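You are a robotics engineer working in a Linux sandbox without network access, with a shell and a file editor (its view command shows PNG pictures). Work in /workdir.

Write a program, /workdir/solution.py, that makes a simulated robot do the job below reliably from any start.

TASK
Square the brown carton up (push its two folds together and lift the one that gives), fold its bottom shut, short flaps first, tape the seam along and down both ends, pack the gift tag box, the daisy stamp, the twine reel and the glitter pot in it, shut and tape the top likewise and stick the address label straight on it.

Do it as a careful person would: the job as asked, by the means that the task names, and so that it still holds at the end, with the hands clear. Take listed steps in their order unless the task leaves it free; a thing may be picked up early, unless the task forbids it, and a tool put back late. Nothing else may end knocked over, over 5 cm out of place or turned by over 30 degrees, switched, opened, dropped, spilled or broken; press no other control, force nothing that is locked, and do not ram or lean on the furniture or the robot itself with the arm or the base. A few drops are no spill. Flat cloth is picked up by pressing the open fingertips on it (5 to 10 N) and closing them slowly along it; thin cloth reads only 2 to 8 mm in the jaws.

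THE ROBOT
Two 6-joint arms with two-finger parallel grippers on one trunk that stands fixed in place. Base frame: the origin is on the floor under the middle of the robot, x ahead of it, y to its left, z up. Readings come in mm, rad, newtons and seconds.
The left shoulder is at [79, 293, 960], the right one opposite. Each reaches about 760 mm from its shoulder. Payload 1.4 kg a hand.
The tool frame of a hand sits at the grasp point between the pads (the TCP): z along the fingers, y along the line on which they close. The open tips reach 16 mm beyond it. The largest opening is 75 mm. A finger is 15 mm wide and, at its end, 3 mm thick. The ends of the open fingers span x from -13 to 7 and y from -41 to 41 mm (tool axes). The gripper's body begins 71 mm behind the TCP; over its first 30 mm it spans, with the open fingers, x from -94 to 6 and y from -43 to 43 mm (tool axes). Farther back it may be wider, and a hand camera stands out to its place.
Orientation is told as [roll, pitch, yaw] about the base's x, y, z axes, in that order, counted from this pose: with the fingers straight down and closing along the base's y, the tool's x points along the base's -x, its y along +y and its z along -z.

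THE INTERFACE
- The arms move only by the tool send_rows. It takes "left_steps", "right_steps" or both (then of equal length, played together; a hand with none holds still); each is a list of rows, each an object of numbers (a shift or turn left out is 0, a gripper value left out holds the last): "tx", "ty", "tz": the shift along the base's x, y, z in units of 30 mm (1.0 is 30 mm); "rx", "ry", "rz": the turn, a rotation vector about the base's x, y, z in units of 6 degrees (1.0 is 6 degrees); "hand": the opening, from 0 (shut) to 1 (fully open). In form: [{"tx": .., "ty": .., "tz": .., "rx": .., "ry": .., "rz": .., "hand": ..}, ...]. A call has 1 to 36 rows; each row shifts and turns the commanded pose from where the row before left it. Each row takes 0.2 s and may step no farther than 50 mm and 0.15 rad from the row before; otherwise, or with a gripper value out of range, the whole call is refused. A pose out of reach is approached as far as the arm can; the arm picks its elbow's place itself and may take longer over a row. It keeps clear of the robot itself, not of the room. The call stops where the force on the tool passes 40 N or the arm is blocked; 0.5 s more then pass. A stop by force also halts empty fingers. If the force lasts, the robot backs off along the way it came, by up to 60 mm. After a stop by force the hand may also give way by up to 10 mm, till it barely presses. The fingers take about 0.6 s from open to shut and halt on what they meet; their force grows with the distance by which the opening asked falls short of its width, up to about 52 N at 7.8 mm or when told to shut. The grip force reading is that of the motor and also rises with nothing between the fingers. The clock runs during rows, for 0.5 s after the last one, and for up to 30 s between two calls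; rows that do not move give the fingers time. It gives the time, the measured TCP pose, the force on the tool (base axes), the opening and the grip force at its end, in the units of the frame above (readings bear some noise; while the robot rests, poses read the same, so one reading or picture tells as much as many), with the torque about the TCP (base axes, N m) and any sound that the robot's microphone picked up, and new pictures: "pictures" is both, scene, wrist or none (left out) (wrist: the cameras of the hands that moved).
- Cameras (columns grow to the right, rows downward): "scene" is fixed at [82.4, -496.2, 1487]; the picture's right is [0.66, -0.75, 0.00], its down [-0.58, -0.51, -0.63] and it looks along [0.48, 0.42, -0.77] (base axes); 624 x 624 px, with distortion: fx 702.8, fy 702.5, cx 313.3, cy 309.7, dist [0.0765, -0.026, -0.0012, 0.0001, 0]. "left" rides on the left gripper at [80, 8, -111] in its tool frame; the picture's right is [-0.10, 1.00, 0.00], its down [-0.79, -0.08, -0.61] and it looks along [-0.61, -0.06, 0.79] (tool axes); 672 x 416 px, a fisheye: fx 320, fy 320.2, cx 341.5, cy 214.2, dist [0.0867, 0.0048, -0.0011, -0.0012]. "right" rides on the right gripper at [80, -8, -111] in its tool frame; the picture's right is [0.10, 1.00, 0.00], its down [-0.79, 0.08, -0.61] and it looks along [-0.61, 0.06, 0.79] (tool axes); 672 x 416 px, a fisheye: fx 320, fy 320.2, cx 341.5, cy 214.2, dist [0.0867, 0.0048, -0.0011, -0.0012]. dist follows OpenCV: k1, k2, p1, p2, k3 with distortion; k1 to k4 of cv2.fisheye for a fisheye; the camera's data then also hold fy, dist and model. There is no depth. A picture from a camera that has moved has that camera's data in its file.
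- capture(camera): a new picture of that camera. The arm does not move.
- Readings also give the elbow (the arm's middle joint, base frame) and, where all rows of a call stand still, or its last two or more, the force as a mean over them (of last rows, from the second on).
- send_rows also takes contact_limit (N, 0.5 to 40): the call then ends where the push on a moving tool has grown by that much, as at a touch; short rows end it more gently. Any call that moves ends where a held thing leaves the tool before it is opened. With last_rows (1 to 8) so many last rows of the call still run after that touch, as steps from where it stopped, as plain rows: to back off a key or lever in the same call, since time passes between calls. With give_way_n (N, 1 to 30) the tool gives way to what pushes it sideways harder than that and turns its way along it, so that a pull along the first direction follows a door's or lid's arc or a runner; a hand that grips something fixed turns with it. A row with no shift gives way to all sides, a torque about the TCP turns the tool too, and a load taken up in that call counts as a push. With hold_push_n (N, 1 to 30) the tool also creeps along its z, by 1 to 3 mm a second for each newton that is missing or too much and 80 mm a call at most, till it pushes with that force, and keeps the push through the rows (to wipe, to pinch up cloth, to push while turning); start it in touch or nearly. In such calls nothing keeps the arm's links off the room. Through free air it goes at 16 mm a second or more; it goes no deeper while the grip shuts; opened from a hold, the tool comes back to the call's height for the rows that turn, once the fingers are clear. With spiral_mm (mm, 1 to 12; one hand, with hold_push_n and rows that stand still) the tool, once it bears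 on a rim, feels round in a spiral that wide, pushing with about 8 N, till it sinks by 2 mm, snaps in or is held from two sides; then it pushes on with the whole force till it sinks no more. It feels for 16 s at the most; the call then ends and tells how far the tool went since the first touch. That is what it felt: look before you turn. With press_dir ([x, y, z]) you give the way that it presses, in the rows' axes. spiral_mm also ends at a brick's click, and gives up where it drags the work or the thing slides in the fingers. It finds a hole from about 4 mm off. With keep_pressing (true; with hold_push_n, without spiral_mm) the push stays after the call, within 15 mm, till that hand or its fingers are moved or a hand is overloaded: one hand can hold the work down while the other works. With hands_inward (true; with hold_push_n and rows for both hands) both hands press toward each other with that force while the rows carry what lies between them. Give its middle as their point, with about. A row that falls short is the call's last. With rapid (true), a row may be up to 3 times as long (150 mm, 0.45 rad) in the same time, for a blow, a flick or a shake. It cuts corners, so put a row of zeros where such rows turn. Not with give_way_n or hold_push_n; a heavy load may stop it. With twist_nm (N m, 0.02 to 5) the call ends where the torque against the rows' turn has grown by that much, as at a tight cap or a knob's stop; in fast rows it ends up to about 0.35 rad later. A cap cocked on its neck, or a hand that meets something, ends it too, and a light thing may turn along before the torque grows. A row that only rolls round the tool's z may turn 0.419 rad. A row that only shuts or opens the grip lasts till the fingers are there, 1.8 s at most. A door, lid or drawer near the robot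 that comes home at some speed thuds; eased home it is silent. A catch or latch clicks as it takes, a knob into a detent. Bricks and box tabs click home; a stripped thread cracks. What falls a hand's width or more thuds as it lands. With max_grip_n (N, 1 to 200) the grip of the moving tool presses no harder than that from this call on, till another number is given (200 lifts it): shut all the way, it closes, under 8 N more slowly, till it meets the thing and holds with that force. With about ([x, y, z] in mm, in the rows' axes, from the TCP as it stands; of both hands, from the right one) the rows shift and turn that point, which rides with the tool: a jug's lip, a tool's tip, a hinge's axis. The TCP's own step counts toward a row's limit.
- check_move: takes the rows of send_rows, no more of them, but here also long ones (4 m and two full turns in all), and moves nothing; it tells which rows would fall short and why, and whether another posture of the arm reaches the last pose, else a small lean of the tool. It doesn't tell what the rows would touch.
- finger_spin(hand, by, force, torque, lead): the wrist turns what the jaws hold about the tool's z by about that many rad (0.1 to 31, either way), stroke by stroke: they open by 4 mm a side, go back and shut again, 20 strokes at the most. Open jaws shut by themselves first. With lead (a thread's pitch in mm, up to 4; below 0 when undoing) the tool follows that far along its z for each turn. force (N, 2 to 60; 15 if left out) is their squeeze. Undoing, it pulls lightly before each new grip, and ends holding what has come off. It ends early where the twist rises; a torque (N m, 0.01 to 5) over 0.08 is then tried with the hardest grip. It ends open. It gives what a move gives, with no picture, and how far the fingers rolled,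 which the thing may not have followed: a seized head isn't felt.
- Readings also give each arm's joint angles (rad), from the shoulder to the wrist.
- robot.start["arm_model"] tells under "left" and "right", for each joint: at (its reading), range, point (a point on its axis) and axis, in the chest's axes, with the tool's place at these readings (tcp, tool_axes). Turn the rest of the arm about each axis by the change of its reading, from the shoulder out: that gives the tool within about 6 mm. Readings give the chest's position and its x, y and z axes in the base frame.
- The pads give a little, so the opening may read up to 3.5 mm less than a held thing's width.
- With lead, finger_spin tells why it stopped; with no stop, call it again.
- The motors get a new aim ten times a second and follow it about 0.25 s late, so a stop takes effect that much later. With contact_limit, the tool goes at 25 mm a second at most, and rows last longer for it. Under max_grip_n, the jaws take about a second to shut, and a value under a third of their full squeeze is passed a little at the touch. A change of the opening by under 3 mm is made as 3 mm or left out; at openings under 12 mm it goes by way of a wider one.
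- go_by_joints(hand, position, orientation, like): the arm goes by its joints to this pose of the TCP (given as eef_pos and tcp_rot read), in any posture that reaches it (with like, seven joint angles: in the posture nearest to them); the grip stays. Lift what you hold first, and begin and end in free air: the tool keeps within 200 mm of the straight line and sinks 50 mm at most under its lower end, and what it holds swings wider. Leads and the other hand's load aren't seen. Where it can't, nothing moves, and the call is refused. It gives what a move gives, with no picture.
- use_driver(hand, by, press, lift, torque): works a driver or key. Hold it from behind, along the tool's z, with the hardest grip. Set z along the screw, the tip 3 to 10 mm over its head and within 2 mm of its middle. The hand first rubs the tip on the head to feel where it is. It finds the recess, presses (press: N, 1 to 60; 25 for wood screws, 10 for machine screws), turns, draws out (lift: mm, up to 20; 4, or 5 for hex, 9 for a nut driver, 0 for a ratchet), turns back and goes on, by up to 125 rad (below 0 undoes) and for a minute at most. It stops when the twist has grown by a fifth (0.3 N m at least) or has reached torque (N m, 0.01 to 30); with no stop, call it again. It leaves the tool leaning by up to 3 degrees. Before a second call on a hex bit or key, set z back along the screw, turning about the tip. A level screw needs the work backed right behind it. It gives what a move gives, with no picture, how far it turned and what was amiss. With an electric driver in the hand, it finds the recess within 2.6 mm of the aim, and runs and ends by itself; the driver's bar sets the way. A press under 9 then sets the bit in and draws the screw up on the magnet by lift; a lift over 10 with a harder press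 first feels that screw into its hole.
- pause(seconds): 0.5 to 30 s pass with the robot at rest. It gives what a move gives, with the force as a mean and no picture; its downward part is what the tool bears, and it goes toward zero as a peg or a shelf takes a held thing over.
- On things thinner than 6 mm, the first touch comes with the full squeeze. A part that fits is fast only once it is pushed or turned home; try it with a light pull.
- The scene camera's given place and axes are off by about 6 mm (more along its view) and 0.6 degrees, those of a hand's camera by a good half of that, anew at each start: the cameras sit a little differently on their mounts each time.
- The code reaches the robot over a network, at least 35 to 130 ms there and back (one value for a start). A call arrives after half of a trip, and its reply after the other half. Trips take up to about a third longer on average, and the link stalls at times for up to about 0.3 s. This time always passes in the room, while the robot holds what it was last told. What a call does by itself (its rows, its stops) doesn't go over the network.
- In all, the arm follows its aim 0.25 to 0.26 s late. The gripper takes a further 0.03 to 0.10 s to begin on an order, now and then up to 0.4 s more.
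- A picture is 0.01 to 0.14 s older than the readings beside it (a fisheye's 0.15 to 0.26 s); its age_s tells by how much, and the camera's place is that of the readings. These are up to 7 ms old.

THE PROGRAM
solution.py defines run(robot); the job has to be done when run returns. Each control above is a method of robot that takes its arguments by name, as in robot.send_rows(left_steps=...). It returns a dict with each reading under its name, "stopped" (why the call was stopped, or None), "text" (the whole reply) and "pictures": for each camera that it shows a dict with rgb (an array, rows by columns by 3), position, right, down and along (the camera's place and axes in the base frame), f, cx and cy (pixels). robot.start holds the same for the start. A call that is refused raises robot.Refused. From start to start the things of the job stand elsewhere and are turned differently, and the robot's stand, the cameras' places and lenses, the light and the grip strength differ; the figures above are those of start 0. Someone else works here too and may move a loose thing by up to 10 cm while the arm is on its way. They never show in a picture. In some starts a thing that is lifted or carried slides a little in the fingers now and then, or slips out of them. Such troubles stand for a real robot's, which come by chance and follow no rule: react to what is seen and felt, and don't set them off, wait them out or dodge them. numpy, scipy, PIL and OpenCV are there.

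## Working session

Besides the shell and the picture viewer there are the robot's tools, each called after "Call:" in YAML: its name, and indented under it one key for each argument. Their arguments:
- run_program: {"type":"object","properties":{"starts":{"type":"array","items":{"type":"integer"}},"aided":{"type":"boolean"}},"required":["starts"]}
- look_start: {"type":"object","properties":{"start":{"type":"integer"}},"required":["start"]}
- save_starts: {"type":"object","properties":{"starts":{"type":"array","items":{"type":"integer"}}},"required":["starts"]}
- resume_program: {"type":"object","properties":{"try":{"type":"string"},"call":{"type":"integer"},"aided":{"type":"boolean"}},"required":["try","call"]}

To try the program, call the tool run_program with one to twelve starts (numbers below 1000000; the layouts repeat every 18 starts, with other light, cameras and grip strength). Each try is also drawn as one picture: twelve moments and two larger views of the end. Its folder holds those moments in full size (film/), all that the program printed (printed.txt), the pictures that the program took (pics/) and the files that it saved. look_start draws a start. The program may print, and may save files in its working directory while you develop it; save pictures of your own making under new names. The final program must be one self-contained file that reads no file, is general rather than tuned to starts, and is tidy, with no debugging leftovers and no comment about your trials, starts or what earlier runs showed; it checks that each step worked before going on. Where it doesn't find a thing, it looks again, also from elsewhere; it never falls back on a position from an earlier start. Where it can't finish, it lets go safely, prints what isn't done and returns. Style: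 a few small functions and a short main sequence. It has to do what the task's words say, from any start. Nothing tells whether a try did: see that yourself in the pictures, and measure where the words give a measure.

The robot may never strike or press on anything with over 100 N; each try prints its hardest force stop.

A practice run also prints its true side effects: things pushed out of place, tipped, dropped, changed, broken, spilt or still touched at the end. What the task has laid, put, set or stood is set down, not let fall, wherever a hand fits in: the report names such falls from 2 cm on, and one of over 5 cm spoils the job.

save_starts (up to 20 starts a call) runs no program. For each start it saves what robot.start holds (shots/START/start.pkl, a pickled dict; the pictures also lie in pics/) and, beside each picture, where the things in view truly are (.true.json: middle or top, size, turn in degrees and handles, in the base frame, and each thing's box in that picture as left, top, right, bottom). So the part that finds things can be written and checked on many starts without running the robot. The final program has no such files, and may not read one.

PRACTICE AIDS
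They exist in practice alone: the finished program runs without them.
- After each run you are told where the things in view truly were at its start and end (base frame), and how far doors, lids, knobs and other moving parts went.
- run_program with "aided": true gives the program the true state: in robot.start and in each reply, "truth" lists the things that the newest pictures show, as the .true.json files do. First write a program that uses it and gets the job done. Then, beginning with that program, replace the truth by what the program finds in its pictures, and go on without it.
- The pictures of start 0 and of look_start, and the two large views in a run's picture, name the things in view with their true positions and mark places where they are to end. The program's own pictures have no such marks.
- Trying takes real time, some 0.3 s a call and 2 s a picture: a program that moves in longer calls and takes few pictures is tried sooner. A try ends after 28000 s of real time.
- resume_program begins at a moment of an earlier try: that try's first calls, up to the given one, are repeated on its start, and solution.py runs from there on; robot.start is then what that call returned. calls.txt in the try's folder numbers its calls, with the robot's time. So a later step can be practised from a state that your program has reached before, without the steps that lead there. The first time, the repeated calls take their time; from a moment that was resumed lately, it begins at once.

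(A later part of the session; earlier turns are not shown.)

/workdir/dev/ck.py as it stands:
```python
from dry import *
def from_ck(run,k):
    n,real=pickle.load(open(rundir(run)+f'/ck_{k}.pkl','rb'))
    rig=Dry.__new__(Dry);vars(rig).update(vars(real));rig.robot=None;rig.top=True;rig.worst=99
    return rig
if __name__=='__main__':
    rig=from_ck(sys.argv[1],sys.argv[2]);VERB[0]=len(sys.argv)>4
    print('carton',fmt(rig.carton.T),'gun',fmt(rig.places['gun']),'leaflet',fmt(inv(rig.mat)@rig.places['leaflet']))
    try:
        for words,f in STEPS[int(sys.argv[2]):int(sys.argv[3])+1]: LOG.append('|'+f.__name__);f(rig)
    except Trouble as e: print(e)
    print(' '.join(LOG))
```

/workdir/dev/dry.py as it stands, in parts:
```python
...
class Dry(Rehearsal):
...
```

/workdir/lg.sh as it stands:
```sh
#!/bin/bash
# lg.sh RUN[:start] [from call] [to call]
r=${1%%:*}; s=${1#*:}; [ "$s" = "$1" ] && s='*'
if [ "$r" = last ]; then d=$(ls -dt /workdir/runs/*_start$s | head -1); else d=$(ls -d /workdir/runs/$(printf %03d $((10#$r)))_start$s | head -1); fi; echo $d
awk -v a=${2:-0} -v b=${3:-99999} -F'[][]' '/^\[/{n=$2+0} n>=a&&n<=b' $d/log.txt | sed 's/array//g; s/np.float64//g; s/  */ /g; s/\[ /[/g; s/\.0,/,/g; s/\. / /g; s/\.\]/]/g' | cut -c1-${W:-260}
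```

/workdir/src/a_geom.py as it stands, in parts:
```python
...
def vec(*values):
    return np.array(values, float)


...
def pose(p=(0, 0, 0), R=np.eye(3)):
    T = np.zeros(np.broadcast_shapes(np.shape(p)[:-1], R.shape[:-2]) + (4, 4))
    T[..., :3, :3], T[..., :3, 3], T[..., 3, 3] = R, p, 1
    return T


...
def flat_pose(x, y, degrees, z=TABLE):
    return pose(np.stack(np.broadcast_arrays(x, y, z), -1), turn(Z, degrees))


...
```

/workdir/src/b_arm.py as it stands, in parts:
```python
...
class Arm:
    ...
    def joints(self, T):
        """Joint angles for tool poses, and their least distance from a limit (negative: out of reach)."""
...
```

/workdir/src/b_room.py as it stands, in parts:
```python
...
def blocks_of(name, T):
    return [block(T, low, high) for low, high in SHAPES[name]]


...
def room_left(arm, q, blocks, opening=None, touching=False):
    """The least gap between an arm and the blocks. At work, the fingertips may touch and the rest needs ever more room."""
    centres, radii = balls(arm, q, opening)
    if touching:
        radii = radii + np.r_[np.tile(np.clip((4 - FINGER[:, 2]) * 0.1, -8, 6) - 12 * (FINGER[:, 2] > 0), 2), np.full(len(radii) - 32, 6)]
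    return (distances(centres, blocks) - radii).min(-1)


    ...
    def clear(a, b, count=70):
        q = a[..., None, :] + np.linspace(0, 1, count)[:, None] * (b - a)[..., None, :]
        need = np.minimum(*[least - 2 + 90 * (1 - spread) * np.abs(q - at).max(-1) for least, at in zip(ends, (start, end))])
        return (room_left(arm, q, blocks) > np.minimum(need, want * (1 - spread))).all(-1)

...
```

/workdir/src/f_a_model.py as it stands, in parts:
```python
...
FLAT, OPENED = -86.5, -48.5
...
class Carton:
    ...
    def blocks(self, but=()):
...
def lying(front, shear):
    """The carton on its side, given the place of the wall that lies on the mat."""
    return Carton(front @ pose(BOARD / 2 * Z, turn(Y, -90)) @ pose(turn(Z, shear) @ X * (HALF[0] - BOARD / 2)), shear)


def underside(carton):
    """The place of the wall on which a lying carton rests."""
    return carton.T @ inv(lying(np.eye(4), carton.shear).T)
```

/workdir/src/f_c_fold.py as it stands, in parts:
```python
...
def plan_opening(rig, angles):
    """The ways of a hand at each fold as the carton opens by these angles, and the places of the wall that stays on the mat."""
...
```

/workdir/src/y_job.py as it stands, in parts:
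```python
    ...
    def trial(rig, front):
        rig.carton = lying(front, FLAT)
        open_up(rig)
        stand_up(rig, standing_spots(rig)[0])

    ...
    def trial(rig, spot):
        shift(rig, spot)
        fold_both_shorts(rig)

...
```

```bash
cd /workdir; for s in 20 30; do W=160 ./lg.sh 101:$s | grep -v "fit\|approach" | sed -n '/open the carton/,/square it/p' | head -50; done
```

```text
[66] ===== open the carton
[67] located [389.2 -139.1 746.4] shear -86.5 moved [12.9 2 ] err [1.2 -34.6 -0.2] 1.0 tilt 0 flaps [0 0 0 0] 
[67] TROUBLE there is no place where the hands can do the work persist/erect/lay_out/rehearsed/rehearsed
[68] [384 -28 742] -88.0 0 trouble
[75] located [389.4 -137.1 746.4] shear -86.5 moved [2 0.1] err [1.2 -32.6 -0.2] 1.1 tilt 0 flaps [0 0 0 0] 
[75] TROUBLE there is no place where the hands can do the work persist/erect/lay_out/rehearsed/rehearsed
[76] [384 -28 742] -88.0 0 trouble
[83] located [389.2 -137.1 746.4] shear -86.5 moved [0.1 0.1] err [1.2 -32.6 -0.2] 1.0 tilt 0 flaps [0 0 0 0] 
[83] TROUBLE there is no place where the hands can do the work persist/erect/lay_out/rehearsed/rehearsed
[84] [384 -28 742] -88.0 0 trouble
[91] located [389.2 -137.1 746.4] shear -86.5 moved [0 0] err [1.2 -32.6 -0.2] 1.0 tilt 0 flaps [0 0 0 0] 
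[91] TROUBLE there is no place where the hands can do the work persist/erect/lay_out/rehearsed/rehearsed
[92] [384 -28 742] -88.0 0 trouble
[98] GAVE UP open the carton
[66] ===== open the carton
[67] located [353.3 -85 746.4] shear -86.5 moved [34.2 19.9] err [0.3 8.1 -0.2] 0.1 tilt 0 flaps [0 0 0 0] 
[67] rehearsed trial [6] -1.3
[67] plan right 107.9 7.9 erect/lay_out/drag_flat
[76] [379 -21 742] -110.0 0 r [-1.3 -1.3 -6.3] [-0.3 0.5 -13.3]
[79] [379 -21 742] -110.0 0 r [9.1 -5.5 -6.2] [3.9 -1.4 -14.9]
[82] [380 -21 742] -109.0 0 r [17.3 -6.3 -5.5] [5.6 -2.6 -13.8]
[85] [393 -31 742] -103.0 0 r [11.9 0.3 -5.6] [6 -2.1 -13.7]
[88] [403 -34 742] -96.0 0 r [6.9 2.3 -5.6] [5.8 -1.3 -14 ]
[91] located [395 -102.6 746.4] shear -86.5 moved [19 17.9] err [-0.2 7.6 -0.2] 0.1 tilt 0 flaps [0 0 0 0] 
[91] rehearsed trial [0] 0.2
[91] plan right 94.5 3.5 erect/open_up/plan_opening
[91] plan left 91.6 0.2 erect/open_up/plan_opening
[91] strength 27.0 29.0 1.748108756440061e-18 -0.1736481776669303
[91] plan right 0 2.0 erect/open_up
[101] [406 -17 742] -96.0 0 open [-8.3 26 23.5] [-1.6 -12.3 -2.7] 369.2
[102] STOPPED stopped in row 4 (left hand): the force on the tool passed its limit at 41 N (the readings are from after the stop); the commanded pose is now the
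[102] TROUBLE a hand was stopped: stopped in row 4 (left hand): the force on the tool passed its limit at 41 N (the readings are from after the stop); the comma
[103] [405 -21 742] -95.0 0 trouble
[110] located [397.2 -85 748.4] shear -85.0 moved [17.9 0.7] err [-0.9 8.2 -0.2] -0.2 tilt 0 flaps [0 0 0 0] 
[110] rehearsed trial [6] -1.3
[110] plan right 107.7 7.7 erect/lay_out/drag_flat
[119] [405 -17 742] -95.0 0 r [-2.1 -1 -6.8] [-0.1 0.6 -13 ]
[122] [405 -17 742] -95.0 0 r [0.4 -4.2 -6.7] [2.1 -2.1 -15 ]
[125] [405 -17 742] -95.0 0 r [2.4 -6.7 -6.8] [2.7 -3.2 -14.8]
[128] [403 -20 742] -92.0 0 r [4.6 -7.2 -6.1] [3.2 -3.9 -14.6]
[131] [402 -25 742] -88.0 0 r [4.1 -5.8 -6.6] [3.5 -4.1 -14.4]
[134] located [402.1 -95.6 748.4] shear -85.0 moved [13.8 10.2] err [-2.3 5.8 -0.2] -0.2 tilt 0 flaps [0 0 0 0] 
[134] rehearsed trial [1] -1.3
[134] plan right 107.7 7.7 erect/lay_out/drag_flat
[143] [402 -25 742] -88.0 0 r [-4.7 -1.5 -7.2] [-0.4 0.5 -12.9]
[146] [402 -25 742] -88.0 0 r [-1.9 -3.2 -7.1] [2.1 -1.3 -14.9]
[149] [402 -25 742] -88.0 0 r [1.4 -4.5 -6.2] [2.7 -1.9 -15 ]
[152] [401 -27 742] -86.0 0 r [3.1 -4.8 -6.7] [3.3 -2.4 -14.9]
[155] [401 -27 742] -86.0 0 r [5 -4.5 -5.7] [3.8 -2.7 -14.7]
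[158] located [403.3 -97.5 748.4] shear -85.0 moved [11.8 8.4] err [-2.5 5.8 -0.2] -0.4 tilt 0 flaps [0 0 0 0] 
[158] rehearsed trial [1] -1.3
[158] plan right 107.8 7.8 erect/lay_out/drag_flat
[165] [401 -27 742] -86.0 0 r [-2.1 -0.6 -6.3] [-0.3 0.8 -12.8]
[168] [401 -27 742] -86.0 0 r [-1.2 0.1 -6.3] [2.5 -0.5 -14.9]
[171] [401 -27 742] -86.0 0 r [0.2 0.5 -5.4] [2.8 -0.6 -14.9]
[174] [401 -27 742] -86.0 0 r [1 -0.1 -6.3] [3 -0.7 -14.9]
[177] [402 -27 742] -86.0 0 r [2.3 -0.2 -6.1] [3.3 -0.8 -14.9]
[180] located [404.5 -97.2 748.4] shear -85.0 moved [11 8.2] err [-2.6 6.1 -0.2] -0.2 tilt 0 flaps [0 0 0 0] 
[180] plan right 88.0 0.2 erect/open_up/plan_opening
[180] plan left 99.0 0.2 erect/open_up/plan_opening
[180] strength 26.0 27.0 -0.15038373318043524 -0.3090169943749473
[180] plan right 0 1.4 erect/open_up
[190] [402 -16 742] -87.0 0 open [-3 20.5 12.7] [3.2 -14.6 -3.7] 374.2
[191] [403 -16 742] -86.0 0 lw6 open [-5.4 30 12.9] [2.5 -24.6 -0.9] 375.1
```

```bash
cd /workdir; grep -l "ALL DONE" runs/10[0-2]*/log.txt; for s in 30; do W=160 ./lg.sh 101:$s 190 | grep "=====\|TROUBLE\|STOPPED\|GAVE" | head -50; done; cd dev; cat > t99.py <<'E'
from ck import *
rig=from_ck(sys.argv[1],2)
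angles=vec(2, 2, 2, 3, 5, 12, 24, 35, 48, 62, 78, 97, 70, 45, 25)
got=[]
def adopt(s,arm,merit,mark,path):
    # find what is nearest
    q,m=arm.joints(path); d={}
    for n,T in s.places.items():
        r=room_left(arm,q,blocks_of(n,T),0,True); d[n]=r.min()
    d['carton']=room_left(arm,q,lying(underside(s.carton),FLAT).blocks(),0,True)[:3].min() if arm.sign<0 else 99
    n=min(d,key=d.get)
    got.append('%s %.0f %.1f %s%.0f j%.1f'%(arm.side[0],merit,mark,n[:5],d[n],(m.min()-.04)*60)); return path
Dry.adopt=adopt
for x in (380,395,410,425):
  for y in (-115,-100,-85):
    for h in (-6,0,6,12):
        t=trial(rig,-99);t.carton=lying(flat_pose(x,y,h)@pose(75*Y),FLAT);got.clear()
        plan_opening(t,angles);print(x,y,h,*got,sep='  ',flush=True)
E
time OMP_NUM_THREADS=1 python3 t99.py 102:38
```

```text
runs/101_start18/log.txt
runs/101_start21/log.txt
runs/101_start26/log.txt
runs/101_start35/log.txt
runs/102_start36/log.txt
runs/102_start46/log.txt
[197] ===== stand it up
[212] ===== square it
[215] STOPPED short [([17.4, 1.6])] square_up/square/pinch/approach/travel
[216] STOPPED short [([10.4, 1.4])] square_up/square/pinch/approach/travel/move
[217] STOPPED short [([9.2, 1.1])] square_up/square/pinch/approach/travel/move
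[218] STOPPED short [([8.9, 1 ])] square_up/square/pinch/approach/travel/move
[219] STOPPED short [([8.9, 1 ])] square_up/square/pinch/approach/travel/move
[231] ===== fold the bottom's short flaps
[356] ===== fold the bottom's long flaps
[445] ===== tape the bottom
[536] ===== turn the carton over
[572] TROUBLE the fingers missed the flap persist/turn_over/stand_up/pinch/expect
[585] TROUBLE the fingers missed the flap persist/turn_over/stand_up/pinch/expect
[598] TROUBLE the fingers missed the flap persist/turn_over/stand_up/pinch/expect
[611] TROUBLE the fingers missed the flap persist/turn_over/stand_up/pinch/expect
380  -115  -6  r 98 4.5 gun13 j10.2  l 88 -0.0 label3 j47.7
380  -115  0  r 97 2.3 gun5 j5.3  l 97 0.2 label2 j39.6
380  -115  6  r 93 2.5 gun4 j10.5  l 100 0.2 glitt4 j40.1
380  -115  12  r -7 -5.3 gun-5 j2.5  l 97 0.2 glitt2 j35.7
380  -100  -6  r 98 4.0 table15 j7.6  l 86 -0.1 label0 j41.3
380  -100  0  r 97 1.2 gun2 j3.6  l 97 0.2 label1 j37.7
380  -100  6  r 93 1.6 gun2 j7.7  l 99 0.2 glitt5 j39.2
380  -100  12  r -2 -0.6 gun-1 j9.8  l 97 0.2 glitt1 j30.5
380  -85  -6  r 97 3.2 table15 j5.1  l -3 -3.2 glitt-2 j39.8
380  -85  0  r 96 0.4 gun1 j1.1  l -1 -1.8 tray-0 j36.8
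380  -85  6  r 93 0.6 gun1 j3.1  l 95 0.2 tray1 j39.5
380  -85  12  r 93 0.4 gun0 j10.0  l 87 -0.1 glitt0 j37.0
395  -115  -6  r 96 3.3 gun7 j9.7  l 86 -0.1 label1 j46.7
395  -115  0  r 94 1.9 gun5 j4.0  l 85 -0.3 label1 j47.9
395  -115  6  r -4 -2.2 gun-2 j1.1  l 99 0.2 label1 j43.8
395  -115  12  r -18 -16.0 gun-16 j14.4  l 95 0.2 glitt2 j35.5
395  -100  -6  r 96 3.1 gun7 j7.1  l -3 -2.5 label-1 j45.1
395  -100  0  r 94 0.9 gun2 j1.8  l 82 -0.4 glitt4 j38.6
395  -100  6  r 85 0.2 gun0 j2.1  l 98 0.2 glitt2 j38.3
395  -100  12  r -12 -9.6 gun-10 j4.8  l 97 0.2 glitt2 j34.2
395  -85  -6  r 95 2.4 gun7 j4.6  l -4 -3.4 label-2 j43.4
395  -85  0  r 92 3.1 gun6 j8.5  l -3 -4.1 glitt-3 j36.7
395  -85  6  r 90 0.3 gun0 j1.4  l 92 0.1 tray1 j38.7
395  -85  12  r 86 0.0 gun0 j23.0  l 89 0.1 tray1 j39.2
410  -115  -6  r 93 2.4 gun4 j8.5  l -5 -4.4 label-3 j50.5
410  -115  0  r 88 1.1 gun2 j4.6  l 79 -0.7 label3 j44.0
410  -115  6  r -15 -13.0 gun-13 j0.3  l 91 0.2 glitt4 j35.2
410  -115  12  r -21 -19.7 gun-20 j16.5  l 95 0.2 glitt1 j39.2
410  -100  -6  r 93 2.3 gun5 j5.8  l -7 -7.6 label-6 j44.8
410  -100  0  r 89 0.6 gun1 j1.3  l -2 -1.7 daisy-0 j38.1
410  -100  6  r -7 -5.0 gun-5 j1.7  l 95 0.2 glitt2 j33.7
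410  -100  12  r -16 -14.7 gun-15 j15.6  l 97 0.2 glitt1 j38.0
410  -85  -6  r 93 1.7 gun5 j3.2  l -9 -8.2 label-7 j43.3
410  -85  0  r 90 0.3 gun0 j7.8  l -4 -3.6 label-2 j40.7
410  -85  6  r 83 0.6 gun1 j1.8  l 80 -0.6 label0 j38.7
410  -85  12  r -2 -0.4 gun-0 j29.3  l 91 0.2 glitt0 j34.5
425  -115  -6  r 88 2.0 gun3 j7.3  l -8 -6.6 feede-5 j54.4
425  -115  0  r -9 -7.2 gun-7 j0.6  l -4 -3.6 label-2 j47.7
425  -115  6  r -21 -18.9 gun-19 j5.5  l 78 -0.8 label1 j46.8
425  -115  12  r -24 -23.0 gun-23 j17.3  l 91 0.2 label0 j39.0
425  -100  -6  r 89 1.2 gun2 j4.7  l -12 -11.6 label-10 j48.8
425  -100  0  r -3 -0.6 trunk-1 j6.6  l -6 -5.9 label-2 j42.5
425  -100  6  r -14 -12.6 gun-13 j6.2  l 75 -1.0 label3 j40.1
425  -100  12  r -19 -17.5 gun-18 j15.7  l 92 0.2 glitt1 j32.2
425  -85  -6  r 90 0.7 gun1 j1.6  l -13 -11.9 feede-9 j52.0
425  -85  0  r 87 0.2 gun1 j0.3  l -7 -7.0 label-6 j40.8
425  -85  6  r -3 -1.3 gun-1 j33.5  l -3 -2.4 label-1 j38.4
425  -85  12  r -5 -3.9 gun-4 j12.9  l 89 0.0 glitt1 j34.1
real	0m21.399s
user	0m20.509s
sys	0m0.543s
```

```bash
cd /workdir; for s in 36 37 40 41 43 45 46 49 50 51; do echo "== $s"; W=130 ./lg.sh 102:$s | sed -n '/open the carton/,/stand it up/p' | grep " open \|left tip\|strength\|STOPPED\|TROUBLE" | awk '/left tip|strength|STOPPED|TROUBLE/{print;n=0;next} n++<4' | cut -c1-130; done
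```

```text
== 36
[69] ===== open the carton
[96] strength 22.0 25.0 -0.2801664995932354 -0.3090169943749474
[104] left tip [-0.1 -6.9 -1.8]
[105] open [-4.2 18.3 10 ] [1.9 -15.2 -0.8] 375.9
[106] lw4 open [-4.8 27.8 11.1] [2.4 -23.9 -1.3] 377.0
[107] lw25 open [-1.8 22.9 11.6] [3.6 -20.7 3 ] 368.7
[108] lw48 open [-0.1 9.5 -3.7] [1.1 -8.1 1.3] 343.2
== 37
[69] ===== open the carton
[95] strength 18.0 24.0 -0.29619813272602386 -0.17364817766693033
[104] left tip [0 -7.9 -0.3]
[105] [387 -72 743] -85.0 0 open [-5.7 20.1 11.4] [3.3 -14.1 -2 ] 371.7
[106] [387 -73 742] -85.0 0 lw5 open [-6.2 27 11 ] [3.6 -21.1 -0.9] 372.2
[107] [386 -74 742] -85.0 0 lw26 open [-4.9 25.5 11.2] [4.4 -19.2 4.2] 363.8
[108] [385 -86 744] -82.0 1 lw50 open [-2 8.3 -4 ] [2.9 -7.9 1.8] 338.0
== 40
[68] ===== open the carton
[148] strength 23.0 28.0 -0.14224425972292404 -0.17364817766693033
[157] left tip [-0.6 -5 -2.8]
[158] STOPPED stopped in row 6 (left hand): the force on the tool passed its limit at 40 N (the readings are from after the stop);
[158] TROUBLE a hand was stopped: stopped in row 6 (left hand): the force on the tool passed its limit at 40 N (the readings are f
[243] strength 23.0 27.0 -0.14224425972292404 -0.17364817766693033
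[248] STOPPED stopped in row 4 (right hand): the force on the tool passed its limit at 40 N (the readings are from after the stop)
[248] TROUBLE a hand was stopped: stopped in row 4 (right hand): the force on the tool passed its limit at 40 N (the readings are 
[333] strength 23.0 27.0 -0.14224425972292404 -0.17364817766693033
[342] left tip [-1.4 -4.8 -2.9]
[343] [420 -128 742] -96.0 0 open [1.6 15.7 8.4] [-2.2 -11.5 0.8] 371.3
[344] [422 -129 742] -95.0 0 lw3 open [2 25.4 8.8] [-1.6 -24 -0.7] 372.9
[345] [424 -129 742] -94.0 0 lw24 open [3.7 22.3 8.5] [-5.1 -18.7 3.3] 364.4
[346] [420 -136 742] -93.0 0 lw45 open [1.3 9.2 -2.3] [-0.9 -7.1 2.1] 343.9
== 41
[69] ===== open the carton
[121] TROUBLE a hand has lost its work persist/erect/lay_out/drag_flat/work/expect
[209] strength 29.0 18.0 -0.28016649959323553 -0.17364817766693033
[218] left tip [3 -5.6 -1.2]
[219] open [-0.5 16.1 5.9] [-1.3 -14.7 -0.4] 370.5
[220] open [-1.7 20.4 5.6] [7.2 -15.4 -2.6] 370.8
[221] open [-1.3 20 5.2] [0 -20.8 1.1] 369.0
[222] lw6 open [-1.8 18.8 4.9] [4.7 -14.7 3.1] 370.0
== 43
[69] ===== open the carton
[80] STOPPED stopped in row 3 (left hand): the arm was blocked (hand on something outside); the commanded pose is now the measured
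[81] STOPPED stopped in row 3 (left hand): the arm was blocked (hand on something outside); the commanded pose is now the measured
[84] STOPPED stopped in row 1 (left hand): the arm was blocked (hand on something outside); the commanded pose is now the measured
[87] STOPPED stopped in row 1 (left hand): the arm was blocked (hand on something outside); the commanded pose is now the measured
[95] strength 21.0 23.0 -0.14224425972292404 -0.3090169943749474
[104] left tip [1 -7.9 -3.3]
[105] [416 -133 742] -87.0 0 open [-4.9 15.1 6.6] [1 -16.5 3 ] 375.2
[106] [419 -132 742] -86.0 0 lw2 open [-5.8 22.6 7.6] [2.1 -23 -0.8] 376.8
[107] [421 -132 742] -84.0 0 lw22 open [-3.4 20.2 8.1] [2 -20.6 3.9] 369.0
[108] [421 -131 742] -84.0 0 lw46 open [-1.9 8.5 -3 ] [4.9 -8.5 1.6] 344.9
== 45
[69] ===== open the carton
[95] strength 23.0 26.0 -0.14224425972292404 -0.3090169943749474
[104] left tip [-1.5 -6.7 -1.4]
[105] open [-4.7 15.6 9.8] [0.5 -15.1 -0.5] 372.6
[106] lw4 open [-5.1 24.9 9.3] [1.9 -24.5 -1 ] 372.9
[107] lw25 open [-3.4 20.7 8.3] [0.8 -21.6 4.5] 363.5
[108] lw48 open [-1 9.3 -2.8] [-2.5 -7.7 1.3] 340.0
== 46
[66] ===== open the carton
[93] strength 21.0 25.0 -7.607332097590611e-19 -0.30901699437494734
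[100] left tip [-0.3 -5.4 -2.8]
[101] [408 -108 742] -91.0 0 open [0.1 16.9 8.9] [2.7 -13.1 -1 ] 372.6
[102] [408 -109 742] -92.0 0 lw3 open [-2.4 28.1 9.7] [-0.3 -21.2 -0.4] 373.5
[103] [408 -111 742] -92.0 0 lw24 open [-1.4 24.3 9.4] [-1.1 -24 3.5] 363.8
[104] [406 -117 743] -90.0 1 lw48 open [-2.4 8 -3.1] [-2.4 -8 0.9] 339.9
== 49
[69] ===== open the carton
[113] strength 29.0 23.0 -0.2801664995932354 -0.17364817766693033
[122] left tip [2.7 -8.3 -0.2]
[123] [452 112 742] -74.0 0 open [-8.3 18.8 11.8] [8.1 -10.6 -1.5] 372.1
[124] [452 110 742] -75.0 0 lw2 open [-12.2 23.6 12 ] [10.1 -18.6 -2 ] 372.0
[125] [453 109 742] -74.0 0 lw24 open [-8.8 22.8 10.7] [4.1 -19.2 1.9] 363.7
[126] [456 99 744] -74.0 2 lw47 open [-2.6 9.3 -4.1] [1.3 -7.5 1.2] 343.5
== 50
[192] ===== open the carton
[213] TROUBLE a hand has lost its work persist/erect/lay_out/drag_flat/work/expect
[281] strength 29.0 20.0 -0.2801664995932355 -0.17364817766693033
[290] left tip [1.3 -7.1 -1 ]
[291] [501 146 742] -83.0 0 open [1.1 15.8 6.5] [3 -12.7 -2.2] 363.9
[292] [501 145 743] -83.0 1 open [-0.9 20.4 5.5] [2.8 -16.9 -1.9] 363.2
[293] [502 145 758] -82.0 9 open [-0.7 20.4 6.2] [-2.1 -21.6 0.9] 361.8
[294] [503 142 742] -81.0 0 lw10 open [-0.1 20.2 6.1] [3 -15.6 4.8] 362.6
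== 51
[69] ===== open the carton
[101] strength 21.0 22.0 -0.2801664995932356 -0.3090169943749475
[110] left tip [1.9 -7.4 -1.2]
[111] [423 -131 742] -88.0 0 open [-3.4 17.7 8.7] [3.7 -17.3 -1.4] 375.4
[112] [423 -131 742] -88.0 0 lw2 open [-5.3 25.6 10.4] [3.8 -22.1 -1.8] 375.5
[113] [422 -131 742] -89.0 0 lw24 open [-3.9 23.8 8.9] [-0.8 -21.6 5.6] 367.5
[114] [422 -137 743] -88.0 1 lw47 open [-1.5 10.1 -3.2] [2.4 -8.3 2.2] 345.7
```

```bash
cd /workdir; W=170 ./lg.sh 102:40 68 345 | grep -v "fit\|approach" | cut -c1-170 | head -90; sed -n '152,160p;244,249p' runs/102_start40/trace.txt | cut -c1-330; cd dev; python3 sheet.py 102:40 trouble
```

```text
/workdir/runs/102_start40
[68] find glitter pot scene score 0.61 moved [61.4 0 ] err [9.6 3.3] -1.2
[68] CHECKPOINT 2 t 101.9 real 175 cpu 20
[68] ===== open the carton
[69] located [502 -188 748] shear -85.3 moved [42 24.5] err [8.9 4.6 -0.2] -0.6 tilt 0 flaps [0 0 0 0] 
[69] rehearsed trial [1] 0.2
[69] plan left 106.6 7.7 erect/lay_out/drag_flat
[69] plan right 108.6 8.6 erect/lay_out/drag_flat
[82] [525 -123 742] -114.0 0 l [-2.7 2 -2.3] [-0.5 0.5 -7 ] r [-5.4 0.6 -8.2] [-0 0.6 -10.1]
[85] [512 -122 742] -111.0 0 l [-3.4 -3.7 -3.8] [-5.1 -0.3 -6.8] r [-19.9 -4.7 -8.5] [-4.2 -1.5 -10.2]
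[88] [482 -130 742] -108.0 0 l [-1.9 -0.7 -3.9] [-5.4 -1.1 -8 ] r [-17.4 -3.4 -8.3] [-4.6 -1.9 -9.6]
[91] [451 -137 742] -104.0 0 l [0.6 1.8 -4.1] [-4.7 -1.4 -9.7] r [-17.2 -1.7 -8.3] [-4.5 -1.6 -9.8]
[94] [427 -142 742] -101.0 0 l [-4.2 1.6 -3.9] [-4.5 -1 -10 ] r [-21.3 -2.7 -8.1] [-4.7 -1.6 -9.6]
[98] located [421.3 -211.9 748 ] shear -85.3 moved [19.6 0.8] err [9.2 5.1 -0.2] -0.2 tilt 0 flaps [0 0 0 0] 
[98] rehearsed trial [1] 0.2
[98] plan left 108.5 8.7 erect/lay_out/drag_flat
[98] plan right 108.5 8.5 erect/lay_out/drag_flat
[107] [427 -142 742] -101.0 0 l [-0.9 4.5 -4.2] [0.2 0.3 -7.7] r [-0.1 1.2 -7.5] [0.7 -0.4 -10.9]
[110] [427 -142 742] -101.0 0 l [-3.7 3.8 -3.8] [-2.1 0.9 -6.7] r [-6.1 0.6 -8.7] [-1.7 -0.7 -11 ]
[113] [427 -142 743] -101.0 1 l [-7.4 3.5 -6.3] [-3.4 1.6 -5.3] r [-10.6 -0.2 -7.7] [-2.4 -0.7 -11 ]
[116] [427 -142 744] -101.0 1 l [-10.5 3.2 -7.1] [-4 1.2 -5.2] r [-14.9 -0.6 -7.6] [-3.2 -0.7 -10.8]
[119] [424 -142 743] -100.0 1 l [-11.5 1.7 -5.9] [-4.6 0.9 -5.2] r [-19.2 -0.7 -7.8] [-4 -0.6 -10.4]
[123] located [419.7 -212.4 748 ] shear -85.3 moved [17.9 2.1] err [9 5 -0.2] 0.1 tilt 0 flaps [0 0 0 0] 
[123] rehearsed trial [1] 0.2
[123] plan left 108.7 8.7 erect/lay_out/drag_flat
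[123] plan right 108.5 8.5 erect/lay_out/drag_flat
[132] [424 -142 743] -100.0 1 l [-2.5 5.1 -4.9] [-0.4 0.6 -7.4] r [-2.7 0.1 -7.7] [0.5 -0.4 -11 ]
[135] [424 -142 742] -100.0 0 l [-4 6.1 -5.3] [-2.8 1.4 -5.9] r [-8.4 -0.2 -8.9] [-1.9 -0.7 -11 ]
[138] [424 -142 743] -100.0 1 l [-6.2 5.7 -6.1] [-3.5 1.8 -5.1] r [-12.4 -0.8 -7.6] [-2.7 -0.7 -10.9]
[141] [424 -142 744] -100.0 1 l [-9.8 5.1 -8.1] [-3.8 1.5 -5.2] r [-14.4 -0.8 -6.2] [-3.7 -0.7 -10.6]
[144] [423 -142 744] -99.0 1 l [-11 3.5 -6.4] [-4.3 1.1 -5.2] r [-20.3 -1.5 -7.3] [-4.5 -0.6 -10.1]
[148] located [419.2 -212.8 748 ] shear -85.3 moved [17.3 2.6] err [8.7 4.6 -0.2] -0.4 tilt 0 flaps [0 0 0 0] 
[148] plan right 101.6 5.6 erect/open_up/plan_opening
[148] plan left 99.1 0.2 erect/open_up/plan_opening
[148] strength 23.0 28.0 -0.14224425972292404 -0.17364817766693033
[148] plan right 0 1.4 erect/open_up
[157] left tip [-0.6 -5 -2.8]
[158] STOPPED stopped in row 6 (left hand): the force on the tool passed its limit at 40 N (the readings are from after the stop); the commanded pose is now the measured 
[158] TROUBLE a hand was stopped: stopped in row 6 (left hand): the force on the tool passed its limit at 40 N (the readings are from after the stop); the commanded pose 
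[159] [424 -140 742] -99.0 0 trouble
[166] located [420.7 -207.3 748.2] shear -85.2 moved [5.8 1.4] err [9.1 4.9 -0.2] -0.8 tilt 0 flaps [0 0 0 0] 
[166] rehearsed trial [1] 0.2
[166] plan left 108.7 8.7 erect/lay_out/drag_flat
[166] plan right 108.5 8.5 erect/lay_out/drag_flat
[176] [426 -137 743] -101.0 1 l [-3.8 5.3 -5.7] [-0.6 0.9 -7.3] r [-1.9 0.5 -7.1] [0.5 -0.4 -10.8]
[179] [426 -137 743] -100.0 1 l [-4.7 5.1 -4.8] [-3.1 1.2 -5.8] r [-6.7 -1.1 -7.8] [-1.8 -1.3 -10.9]
[182] [426 -137 744] -100.0 1 l [-8.4 3.1 -6.8] [-3.8 1.1 -5.4] r [-11.4 -2.7 -7.4] [-2.4 -1.5 -10.9]
[185] [425 -137 744] -100.0 1 l [-11.3 1.5 -7.3] [-4.3 0.6 -5.5] r [-15.6 -3.9 -7.5] [-3.2 -1.8 -10.6]
[188] [421 -138 743] -98.0 1 l [-10.5 -0.3 -5.6] [-4.7 0.1 -5.7] r [-20.3 -4.1 -7.8] [-4.1 -1.9 -10.1]
[192] located [418.3 -209.3 748.2] shear -85.2 moved [17.3 3.5] err [8.7 4.3 -0.2] -0.5 tilt 0 flaps [0 0 0 0] 
[192] rehearsed trial [1] 0.2
[192] plan left 108.8 8.8 erect/lay_out/drag_flat
[192] plan right 108.5 8.5 erect/lay_out/drag_flat
[201] [421 -138 743] -98.0 1 l [-2.1 4.7 -5 ] [-0.1 0.5 -7.9] r [-1.7 0.6 -6.8] [0.4 -0.5 -10.7]
[204] [421 -138 742] -98.0 0 l [-2.1 6.1 -5.7] [-1.8 0.3 -7.6] r [-8.4 -0.5 -8.6] [-1.9 -1 -10.9]
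[207] [421 -138 742] -98.0 0 l [-4.4 3.8 -5.2] [-2.1 1 -6.7] r [-12.4 -1.9 -8.5] [-2.6 -1.1 -10.9]
[210] [421 -138 742] -98.0 0 l [-6.1 2.2 -5 ] [-2.8 0.9 -6.2] r [-16.1 -2.8 -7.9] [-3.3 -1.3 -10.6]
[213] [421 -138 742] -98.0 0 l [-8.6 0.6 -5.5] [-3.4 0.5 -6.1] r [-20.2 -3.6 -7.8] [-4.2 -1.4 -10.2]
[217] located [418.5 -209.8 748.2] shear -85.2 moved [17.3 3.7] err [8.7 4.8 -0.2] -0.4 tilt 0 flaps [0 0 0 0] 
[217] rehearsed trial [1] 0.2
[217] plan left 108.8 8.8 erect/lay_out/drag_flat
[217] plan right 108.6 8.6 erect/lay_out/drag_flat
[227] [421 -139 743] -98.0 1 l [-3.3 3.3 -4.2] [-0.3 0.4 -7.7] r [-2.1 0.4 -6.9] [0.3 -0.7 -10.5]
[230] [421 -139 742] -98.0 0 l [-3.6 4.8 -3.9] [-2.4 0.6 -6.4] r [-8.8 -0.4 -8.8] [-2.1 -1.1 -10.9]
[233] [421 -139 742] -98.0 0 l [-4.9 3.7 -3.6] [-3 1.5 -5.2] r [-12.2 -1.4 -8.6] [-2.7 -1.1 -10.8]
[236] [421 -139 742] -98.0 0 l [-7.6 1.9 -4 ] [-3.4 1.2 -5.1] r [-16.3 -2 -7.8] [-3.5 -1.2 -10.6]
[239] [420 -139 742] -98.0 0 l [-8.5 1.1 -4 ] [-3.9 0.7 -5.1] r [-20.6 -2.5 -7 ] [-4.4 -1.1 -10.1]
[243] located [418 -210.2 748.2] shear -85.2 moved [16.7 4 ] err [8.7 4.5 -0.2] -0.0 tilt 0 flaps [0 0 0 0] 
[243] plan right 101.7 5.7 erect/open_up/plan_opening
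[243] plan left 99.1 0.2 erect/open_up/plan_opening
[243] strength 23.0 27.0 -0.14224425972292404 -0.17364817766693033
[243] plan right 0 1.5 erect/open_up
[248] STOPPED stopped in row 4 (right hand): the force on the tool passed its limit at 40 N (the readings are from after the stop); the commanded pose is now the measured
[248] TROUBLE a hand was stopped: stopped in row 4 (right hand): the force on the tool passed its limit at 40 N (the readings are from after the stop); the commanded pose
[249] [420 -139 742] -98.0 0 trouble
[256] located [418.1 -209.9 747.8] shear -85.5 moved [0.6 0 ] err [8.8 4.9 -0.2] 0.0 tilt 0 flaps [0 0 0 0] 
[256] rehearsed trial [1] 0.2
[256] plan left 108.8 8.8 erect/lay_out/drag_flat
[256] plan right 108.6 8.6 erect/lay_out/drag_flat
[265] [420 -139 743] -98.0 1 l [-3.9 3.6 -4.9] [-0.4 0.7 -7.4] r [-3.4 0.4 -7.3] [0.2 -0.5 -10.4]
[268] [420 -139 742] -98.0 0 l [-3.2 3.9 -3.2] [-2.5 0.7 -6.2] r [-8.4 -0.8 -8.3] [-2.2 -1 -10.9]
[271] [420 -139 742] -98.0 0 l [-5.3 2.6 -3.5] [-3.1 1.3 -5.2] r [-13.1 -1.2 -8 ] [-2.9 -1.1 -10.8]
[274] [420 -139 742] -98.0 0 l [-6.8 1.8 -3.5] [-3.5 1 -5.1] r [-16.8 -2.6 -7.7] [-3.6 -1.2 -10.6]
[277] [419 -139 742] -97.0 0 l [-8.2 0.7 -4.1] [-4 0.4 -5.2] r [-22.6 -3.2 -7.6] [-4.5 -1.2 -10 ]
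[281] located [418.1 -210.9 747.8] shear -85.5 moved [16.6 4.2] err [8.5 4.9 -0.3] 0.1 tilt 0 flaps [0 0 0 0] 
[281] rehearsed trial [1] 0.2
[281] plan left 108.8 8.8 erect/lay_out/drag_flat
[281] plan right 108.5 8.5 erect/lay_out/drag_flat
[291] [420 -140 743] -98.0 1 l [-2.9 4.4 -4.6] [-0.3 0.5 -7.7] r [-1.2 0.2 -6.9] [0.6 -0.5 -10.9]
[294] [420 -140 742] -98.0 0 l [-2.6 5.8 -4.8] [-2.3 0.5 -7 ] r [-7.4 -0.5 -8.3] [-1.9 -0.8 -11 ]
152 t=288.1 capture [('camera', 'scene')] erect/open_up/approach/look stopped=None  
153 t=290.4 send_rows [('left_steps', 4), ('right_steps', 4)] erect/open_up/move stopped=None L [436.3, -21.9, 760.3] F[-3.1, 2.4, 2.1] w0.0 R [375.8, -394.6, 754.6] F[0.4, -2.4, 8.6] w0.0 
154 t=291.3 send_rows [('left_steps', 1), ('right_steps', 1)] erect/open_up/move stopped=None L [440.9, -22.2, 761.9] F[-2.9, 1.8, 0.3] w0.0 R [376.3, -394.5, 754.9] F[-6.8, -0.5, 5.2] w0.0 
155 t=292.3 send_rows [('left_steps', 1), ('right_steps', 1)] erect/open_up/move stopped=None L [437.5, -22.8, 762.3] F[-3.1, 2.7, 1.9] w0.0 R [376.4, -394.2, 754.5] F[1.5, -3.1, 9.5] w0.0 
156 t=293.1 send_rows [('left_steps', 1), ('right_steps', 1)] erect/open_up/move stopped=None L [439.3, -22.9, 761.9] F[1.1, -0.9, 0.8] w0.0 R [376.4, -394.3, 754.5] F[0.8, -2.2, 7.9] w0.0 
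157 t=294.8 send_rows [('left_steps', 4)] erect/open_up stopped=None L [437.1, -23.3, 757.6] F[-3.7, 5.8, 11.5] w0.0 
158 t=296.6 send_rows [('left_steps', 10), ('right_steps', 10)] erect/open_up/advance stopped=stopped in row 6 (left hand): the force on the tool passed its limit at 40 N (the readings are from after the stop); the commanded pose is now the measured one L [435.3, -33.1, 765.0] F[0.1, 1.2, 0.1] w0.0 R [379.4, -392.0, 755.2] F[-0.
159 t=296.6 capture [('camera', 'scene')] troubled/snap/look stopped=None  
160 t=298.3 send_rows [('left_steps', 3), ('max_grip_n', 200)] withdraw/grip stopped=None L [434.6, -37.2, 768.2] F[0.0, 0.7, 1.6] w21.8 stops so far: 1, the hardest at 40 N
244 t=468.3 send_rows [('left_steps', 3), ('right_steps', 3)] erect/open_up/grip stopped=None L [269.8, 341.7, 1024.7] F[2.2, -0.3, 1.5] w0.0 R [65.8, -505.2, 1019.9] F[1.1, 0.4, -1.8] w0.0 stops so far: 1, the hardest at 40 N
245 t=472.1 send_rows [('right_steps', 15)] erect/open_up/approach/travel stopped=None R [386.6, -396.9, 806.3] F[-2.3, -0.2, 1.6] w0.0 stops so far: 1, the hardest at 40 N
246 t=475.8 send_rows [('left_steps', 15)] erect/open_up/approach/travel stopped=None L [432.7, -13.8, 813.8] F[-2.9, 3.3, 1.1] w0.0 stops so far: 1, the hardest at 40 N
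247 t=475.8 capture [('camera', 'scene')] erect/open_up/approach/look stopped=None  
248 t=478.4 send_rows [('left_steps', 4), ('right_steps', 4)] erect/open_up/move stopped=stopped in row 4 (right hand): the force on the tool passed its limit at 40 N (the readings are from after the stop); the commanded pose is now the measured one L [434.5, -17.6, 761.9] F[2.3, -1.2, -3.0] w0.0 R [376.5, -392.2, 755.3] F[0.3, 
249 t=478.4 capture [('camera', 'scene')] troubled/snap/look stopped=None  
/workdir/runs/102_start40 5
```

View /workdir/v/a.png

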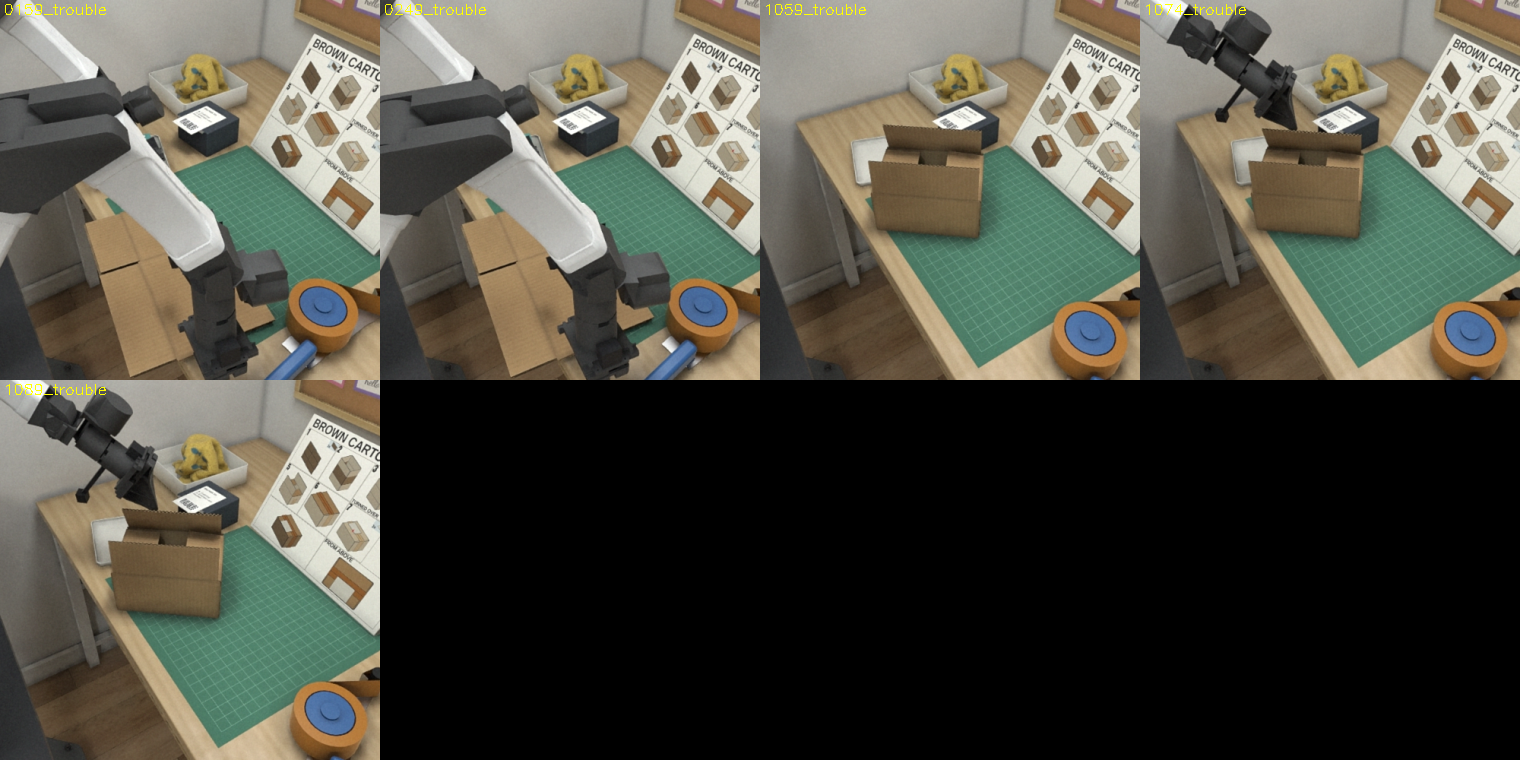

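```bash
cd /workdir/dev; ls /tmp/dry_13_11.pkl; (OMP_NUM_THREADS=1 python3 t97.py 1,10,2 > /tmp/a.txt &  OMP_NUM_THREADS=1 python3 t97.py 4,0,13 > /tmp/b.txt; wait); cat /tmp/a.txt /tmp/b.txt
```

```text
/tmp/dry_13_11.pkl
1 (10,30,52) 27 bend near    -9@bend   far   5.1        | press00   5.6        32   6.7        | tape   0.3       
1 (10,70,57) 27 bend near    -9@bend   far   4.4        | press00   5.8        32   7.1        | tape   1.4       
1 (10,-10,47) 27 bend near  -2.0        far   5.4        | press00   4.8        32   5.5        | tape  -0.6       
1 (-20,50,56) 27 bend near   -12@bend   far   4.8        | press00   5.5        32   7.0        | tape  -0.7       
1 (-20,10,51) 27 bend near   -12@bend   far   5.3        | press00   5.1        32   6.8        | tape  -1.7       
1 (10,30,40) 15 bend near   4.1        far   2.7        | press00  -2.0        32  -2.0        | tape   4.0       
1 (10,30,64) 39 bend near   -12@bend   far   6.0        | press00   5.8        32   7.0        | tape   -55@roll  
10 (20,40,55) 27 bend near   -14@bend   far   4.4        | press00   5.5        32   6.9        | tape    -4@roll  
10 (20,0,50) 27 bend near   -12@bend   far   5.0        | press00   4.8        32   6.7        | tape   -52@roll  
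10 (0,70,61) 27 bend near   -14@bend   far   0.5        | press00   5.5        32   6.9        | tape    -3@roll  
10 (-10,20,55) 27 bend near   -15@bend   far  -0.0        | press00   5.1        32   6.7        | tape    -4@roll  
10 (30,10,39) 15 bend near    -9@bend   far   1.9        | press00   3.6        32   3.6        | tape   2.9       
10 (20,40,67) 39 bend near  -0.5        far   2.7        | press00   5.8        32   7.1        | tape   -55@roll  
10 (20,50,45) 15 bend near   -12@bend   far   1.8        | press00   4.9        32   6.0        | tape   0.5       
2 (20,-30,51) 27 bend near   2.0        far   4.6        | press00   5.4        32   6.0        | tape   1.2       
2 (0,0,56) 27 bend near   -11@bend   far   4.7        | press00   5.4        32   7.0        | tape   0.9       
2 (-20,-30,54) 27 bend near   -12@bend   far   5.1        | press00   5.3        32   6.8        | tape  -1.0       
2 (20,-30,63) 39 bend near   0.2        far   6.6        | press00   5.4        32   5.8        | tape   -53@roll  
2 (20,-30,39) 15 bend near   5.1        far   4.3        | press00    -8@sweep  32    -8@sweep  | tape   4.9       
2 (20,30,58) 27 bend near    -9@bend   far   3.6        | press00   5.8        32   7.1        | tape   2.6       
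2 (-40,0,59) 27 bend near   -14@bend   far   3.6        | press00   5.6        32   6.9        | tape    -6@roll  
4 (-140,80,52) 27 bend near   1.8        far   4.5        | press00   5.5        32   6.0        | tape   1.3       
4 (-120,50,47) 27 bend near   5.4        far   4.4        | press00   4.5        32   5.2        | tape   1.7       
4 (-150,80,41) 15 bend near   4.8        far   2.8        | press00    -6@sweep  32    -5@sweep  | tape   2.5       
4 (-150,30,46) 27 bend near   2.9        far   5.3        | press00   5.0        32   5.6        | tape  -0.4       
4 (-130,80,64) 39 bend near   1.1        far   6.6        | press00   5.4        32   5.8        | tape   -53@roll  
4 (-90,70,48) 27 bend near   5.6        far   4.4        | press00   4.4        32   4.4        | tape   3.5       
4 (-120,60,37) 15 bend near   5.7        far   3.9        | press00   -28@sweep  32   -28@sweep  | tape   3.9       
0 (-80,40,52) 27 bend near    -4@bend   far   4.7        | press00   5.6        32   6.0        | tape   1.0       
0 (-50,20,48) 27 bend near   5.3        far   4.2        | press00   4.5        32   5.8        | tape   2.1       
0 (-50,60,53) 27 bend near   4.6        far   4.6        | press00   5.1        32   5.9        | tape   2.9       
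0 (-100,10,49) 27 bend near    -9@bend   far   5.5        | press00   5.3        32   6.0        | tape  -0.9       
0 (-100,70,57) 27 bend near   -12@bend   far   4.7        | press00   5.5        32   7.0        | tape   0.7       
0 (-120,40,54) 27 bend near   -12@bend   far   5.1        | press00   5.4        32   6.8        | tape  -1.2       
0 (-80,40,40) 15 bend near   4.9        far   2.8        | press00    -7@sweep  32    -6@sweep  | tape   4.8       
13 (-160,-30,25) 27 bend near   -11@bend   far   2.5        | press00   5.1        32   7.2        | tape   4.6       
13 (-120,-30,25) 27 bend near   0.6        far   2.7        | press00   5.2        32   5.6        | tape   6.3       
13 (-160,10,29) 27 bend near   -13@bend   far   -10@bend   | press00   5.7        32   7.0        | tape   4.0       
13 (-160,-30,13) 15 bend near    -9@bend   far   0.7        | press00   -28@sweep  32   -28@sweep  | tape   6.1       
13 (-160,-30,37) 39 bend near   -11@bend   far   4.9        | press00   6.0        32   6.9        | tape   3.0       
13 (-120,10,29) 27 bend near   -11@bend   far   0.4        | press00   5.6        32   7.2        | tape   2.8       
13 (-170,50,33) 27 bend near   -13@bend   far   -12@bend   | press00   5.8        32   7.0        | tape  -0.3       
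```

```bash
cd /workdir; diff <(sed -n '/^def press_long/,/^def press_top/p' v/src_101/f_c_fold.py) <(sed -n '/^def press_long/,/^def press_top/p' src/f_c_fold.py); sed -n '/^def fold_both_longs/,/^def run_tape/p' v/src_101/y_job.py; sed -n '/^def fold_down/,/^def press_long/p' v/src_101/f_c_fold.py
```

```text
3a4
>     firsts = [carton.folds["long", -arm.sign, 1] for arm in rig.arms]
5,7c6,7
<     for arm in rig.arms:
<         first = carton.folds["long", -arm.sign, 1]
<         angles = np.r_[first - 4, np.linspace(first - 2, 90, 5), 70, 52]
---
>     for arm, first in zip(rig.arms, firsts):
>         angles = np.r_[first - 4, np.linspace(first - 2, 90, int(8 - min(firsts) // 12)), 70, 52]
10,12c10,14
<         paths[arm] = list(zip(plan, -carton.flap("long", -arm.sign, angles)[:, :3, 1] * (0.6, 0.6, 1) * vec(0, 0, 3, 6, 8, 10, 0, 0)[:, None]))
<     rig.work({arm: path[1:-2] for arm, path in paths.items()}, most=3)
<     rig.wait(6)
---
>         pushes = np.r_[np.interp(angles[:-2] - first, (0, 11 + first / 2, 93 - first), (0, 4.5, 10)), 0, 0]
>         paths[arm] = list(zip(plan, -carton.flap("long", -arm.sign, angles)[:, :3, 1] * pushes[:, None]))
>     rig.worked_on({("long", 1): 52, ("long", -1): 52})
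>     rig.work({arm: path[1:-2] for arm, path in paths.items()}, within=7, most=4)
>     rig.wait(8)
15d16
<     carton.folds["long", 1, 1] = carton.folds["long", -1, 1] = 52
def fold_both_longs(rig):
    for side in (1, -1):
        if rig.carton.folds["long", side, 1] < 22:
            bend(rig, "long", side)
            locate(rig, [("long", side)])
    press_long(rig)


def run_tape(rig):
```

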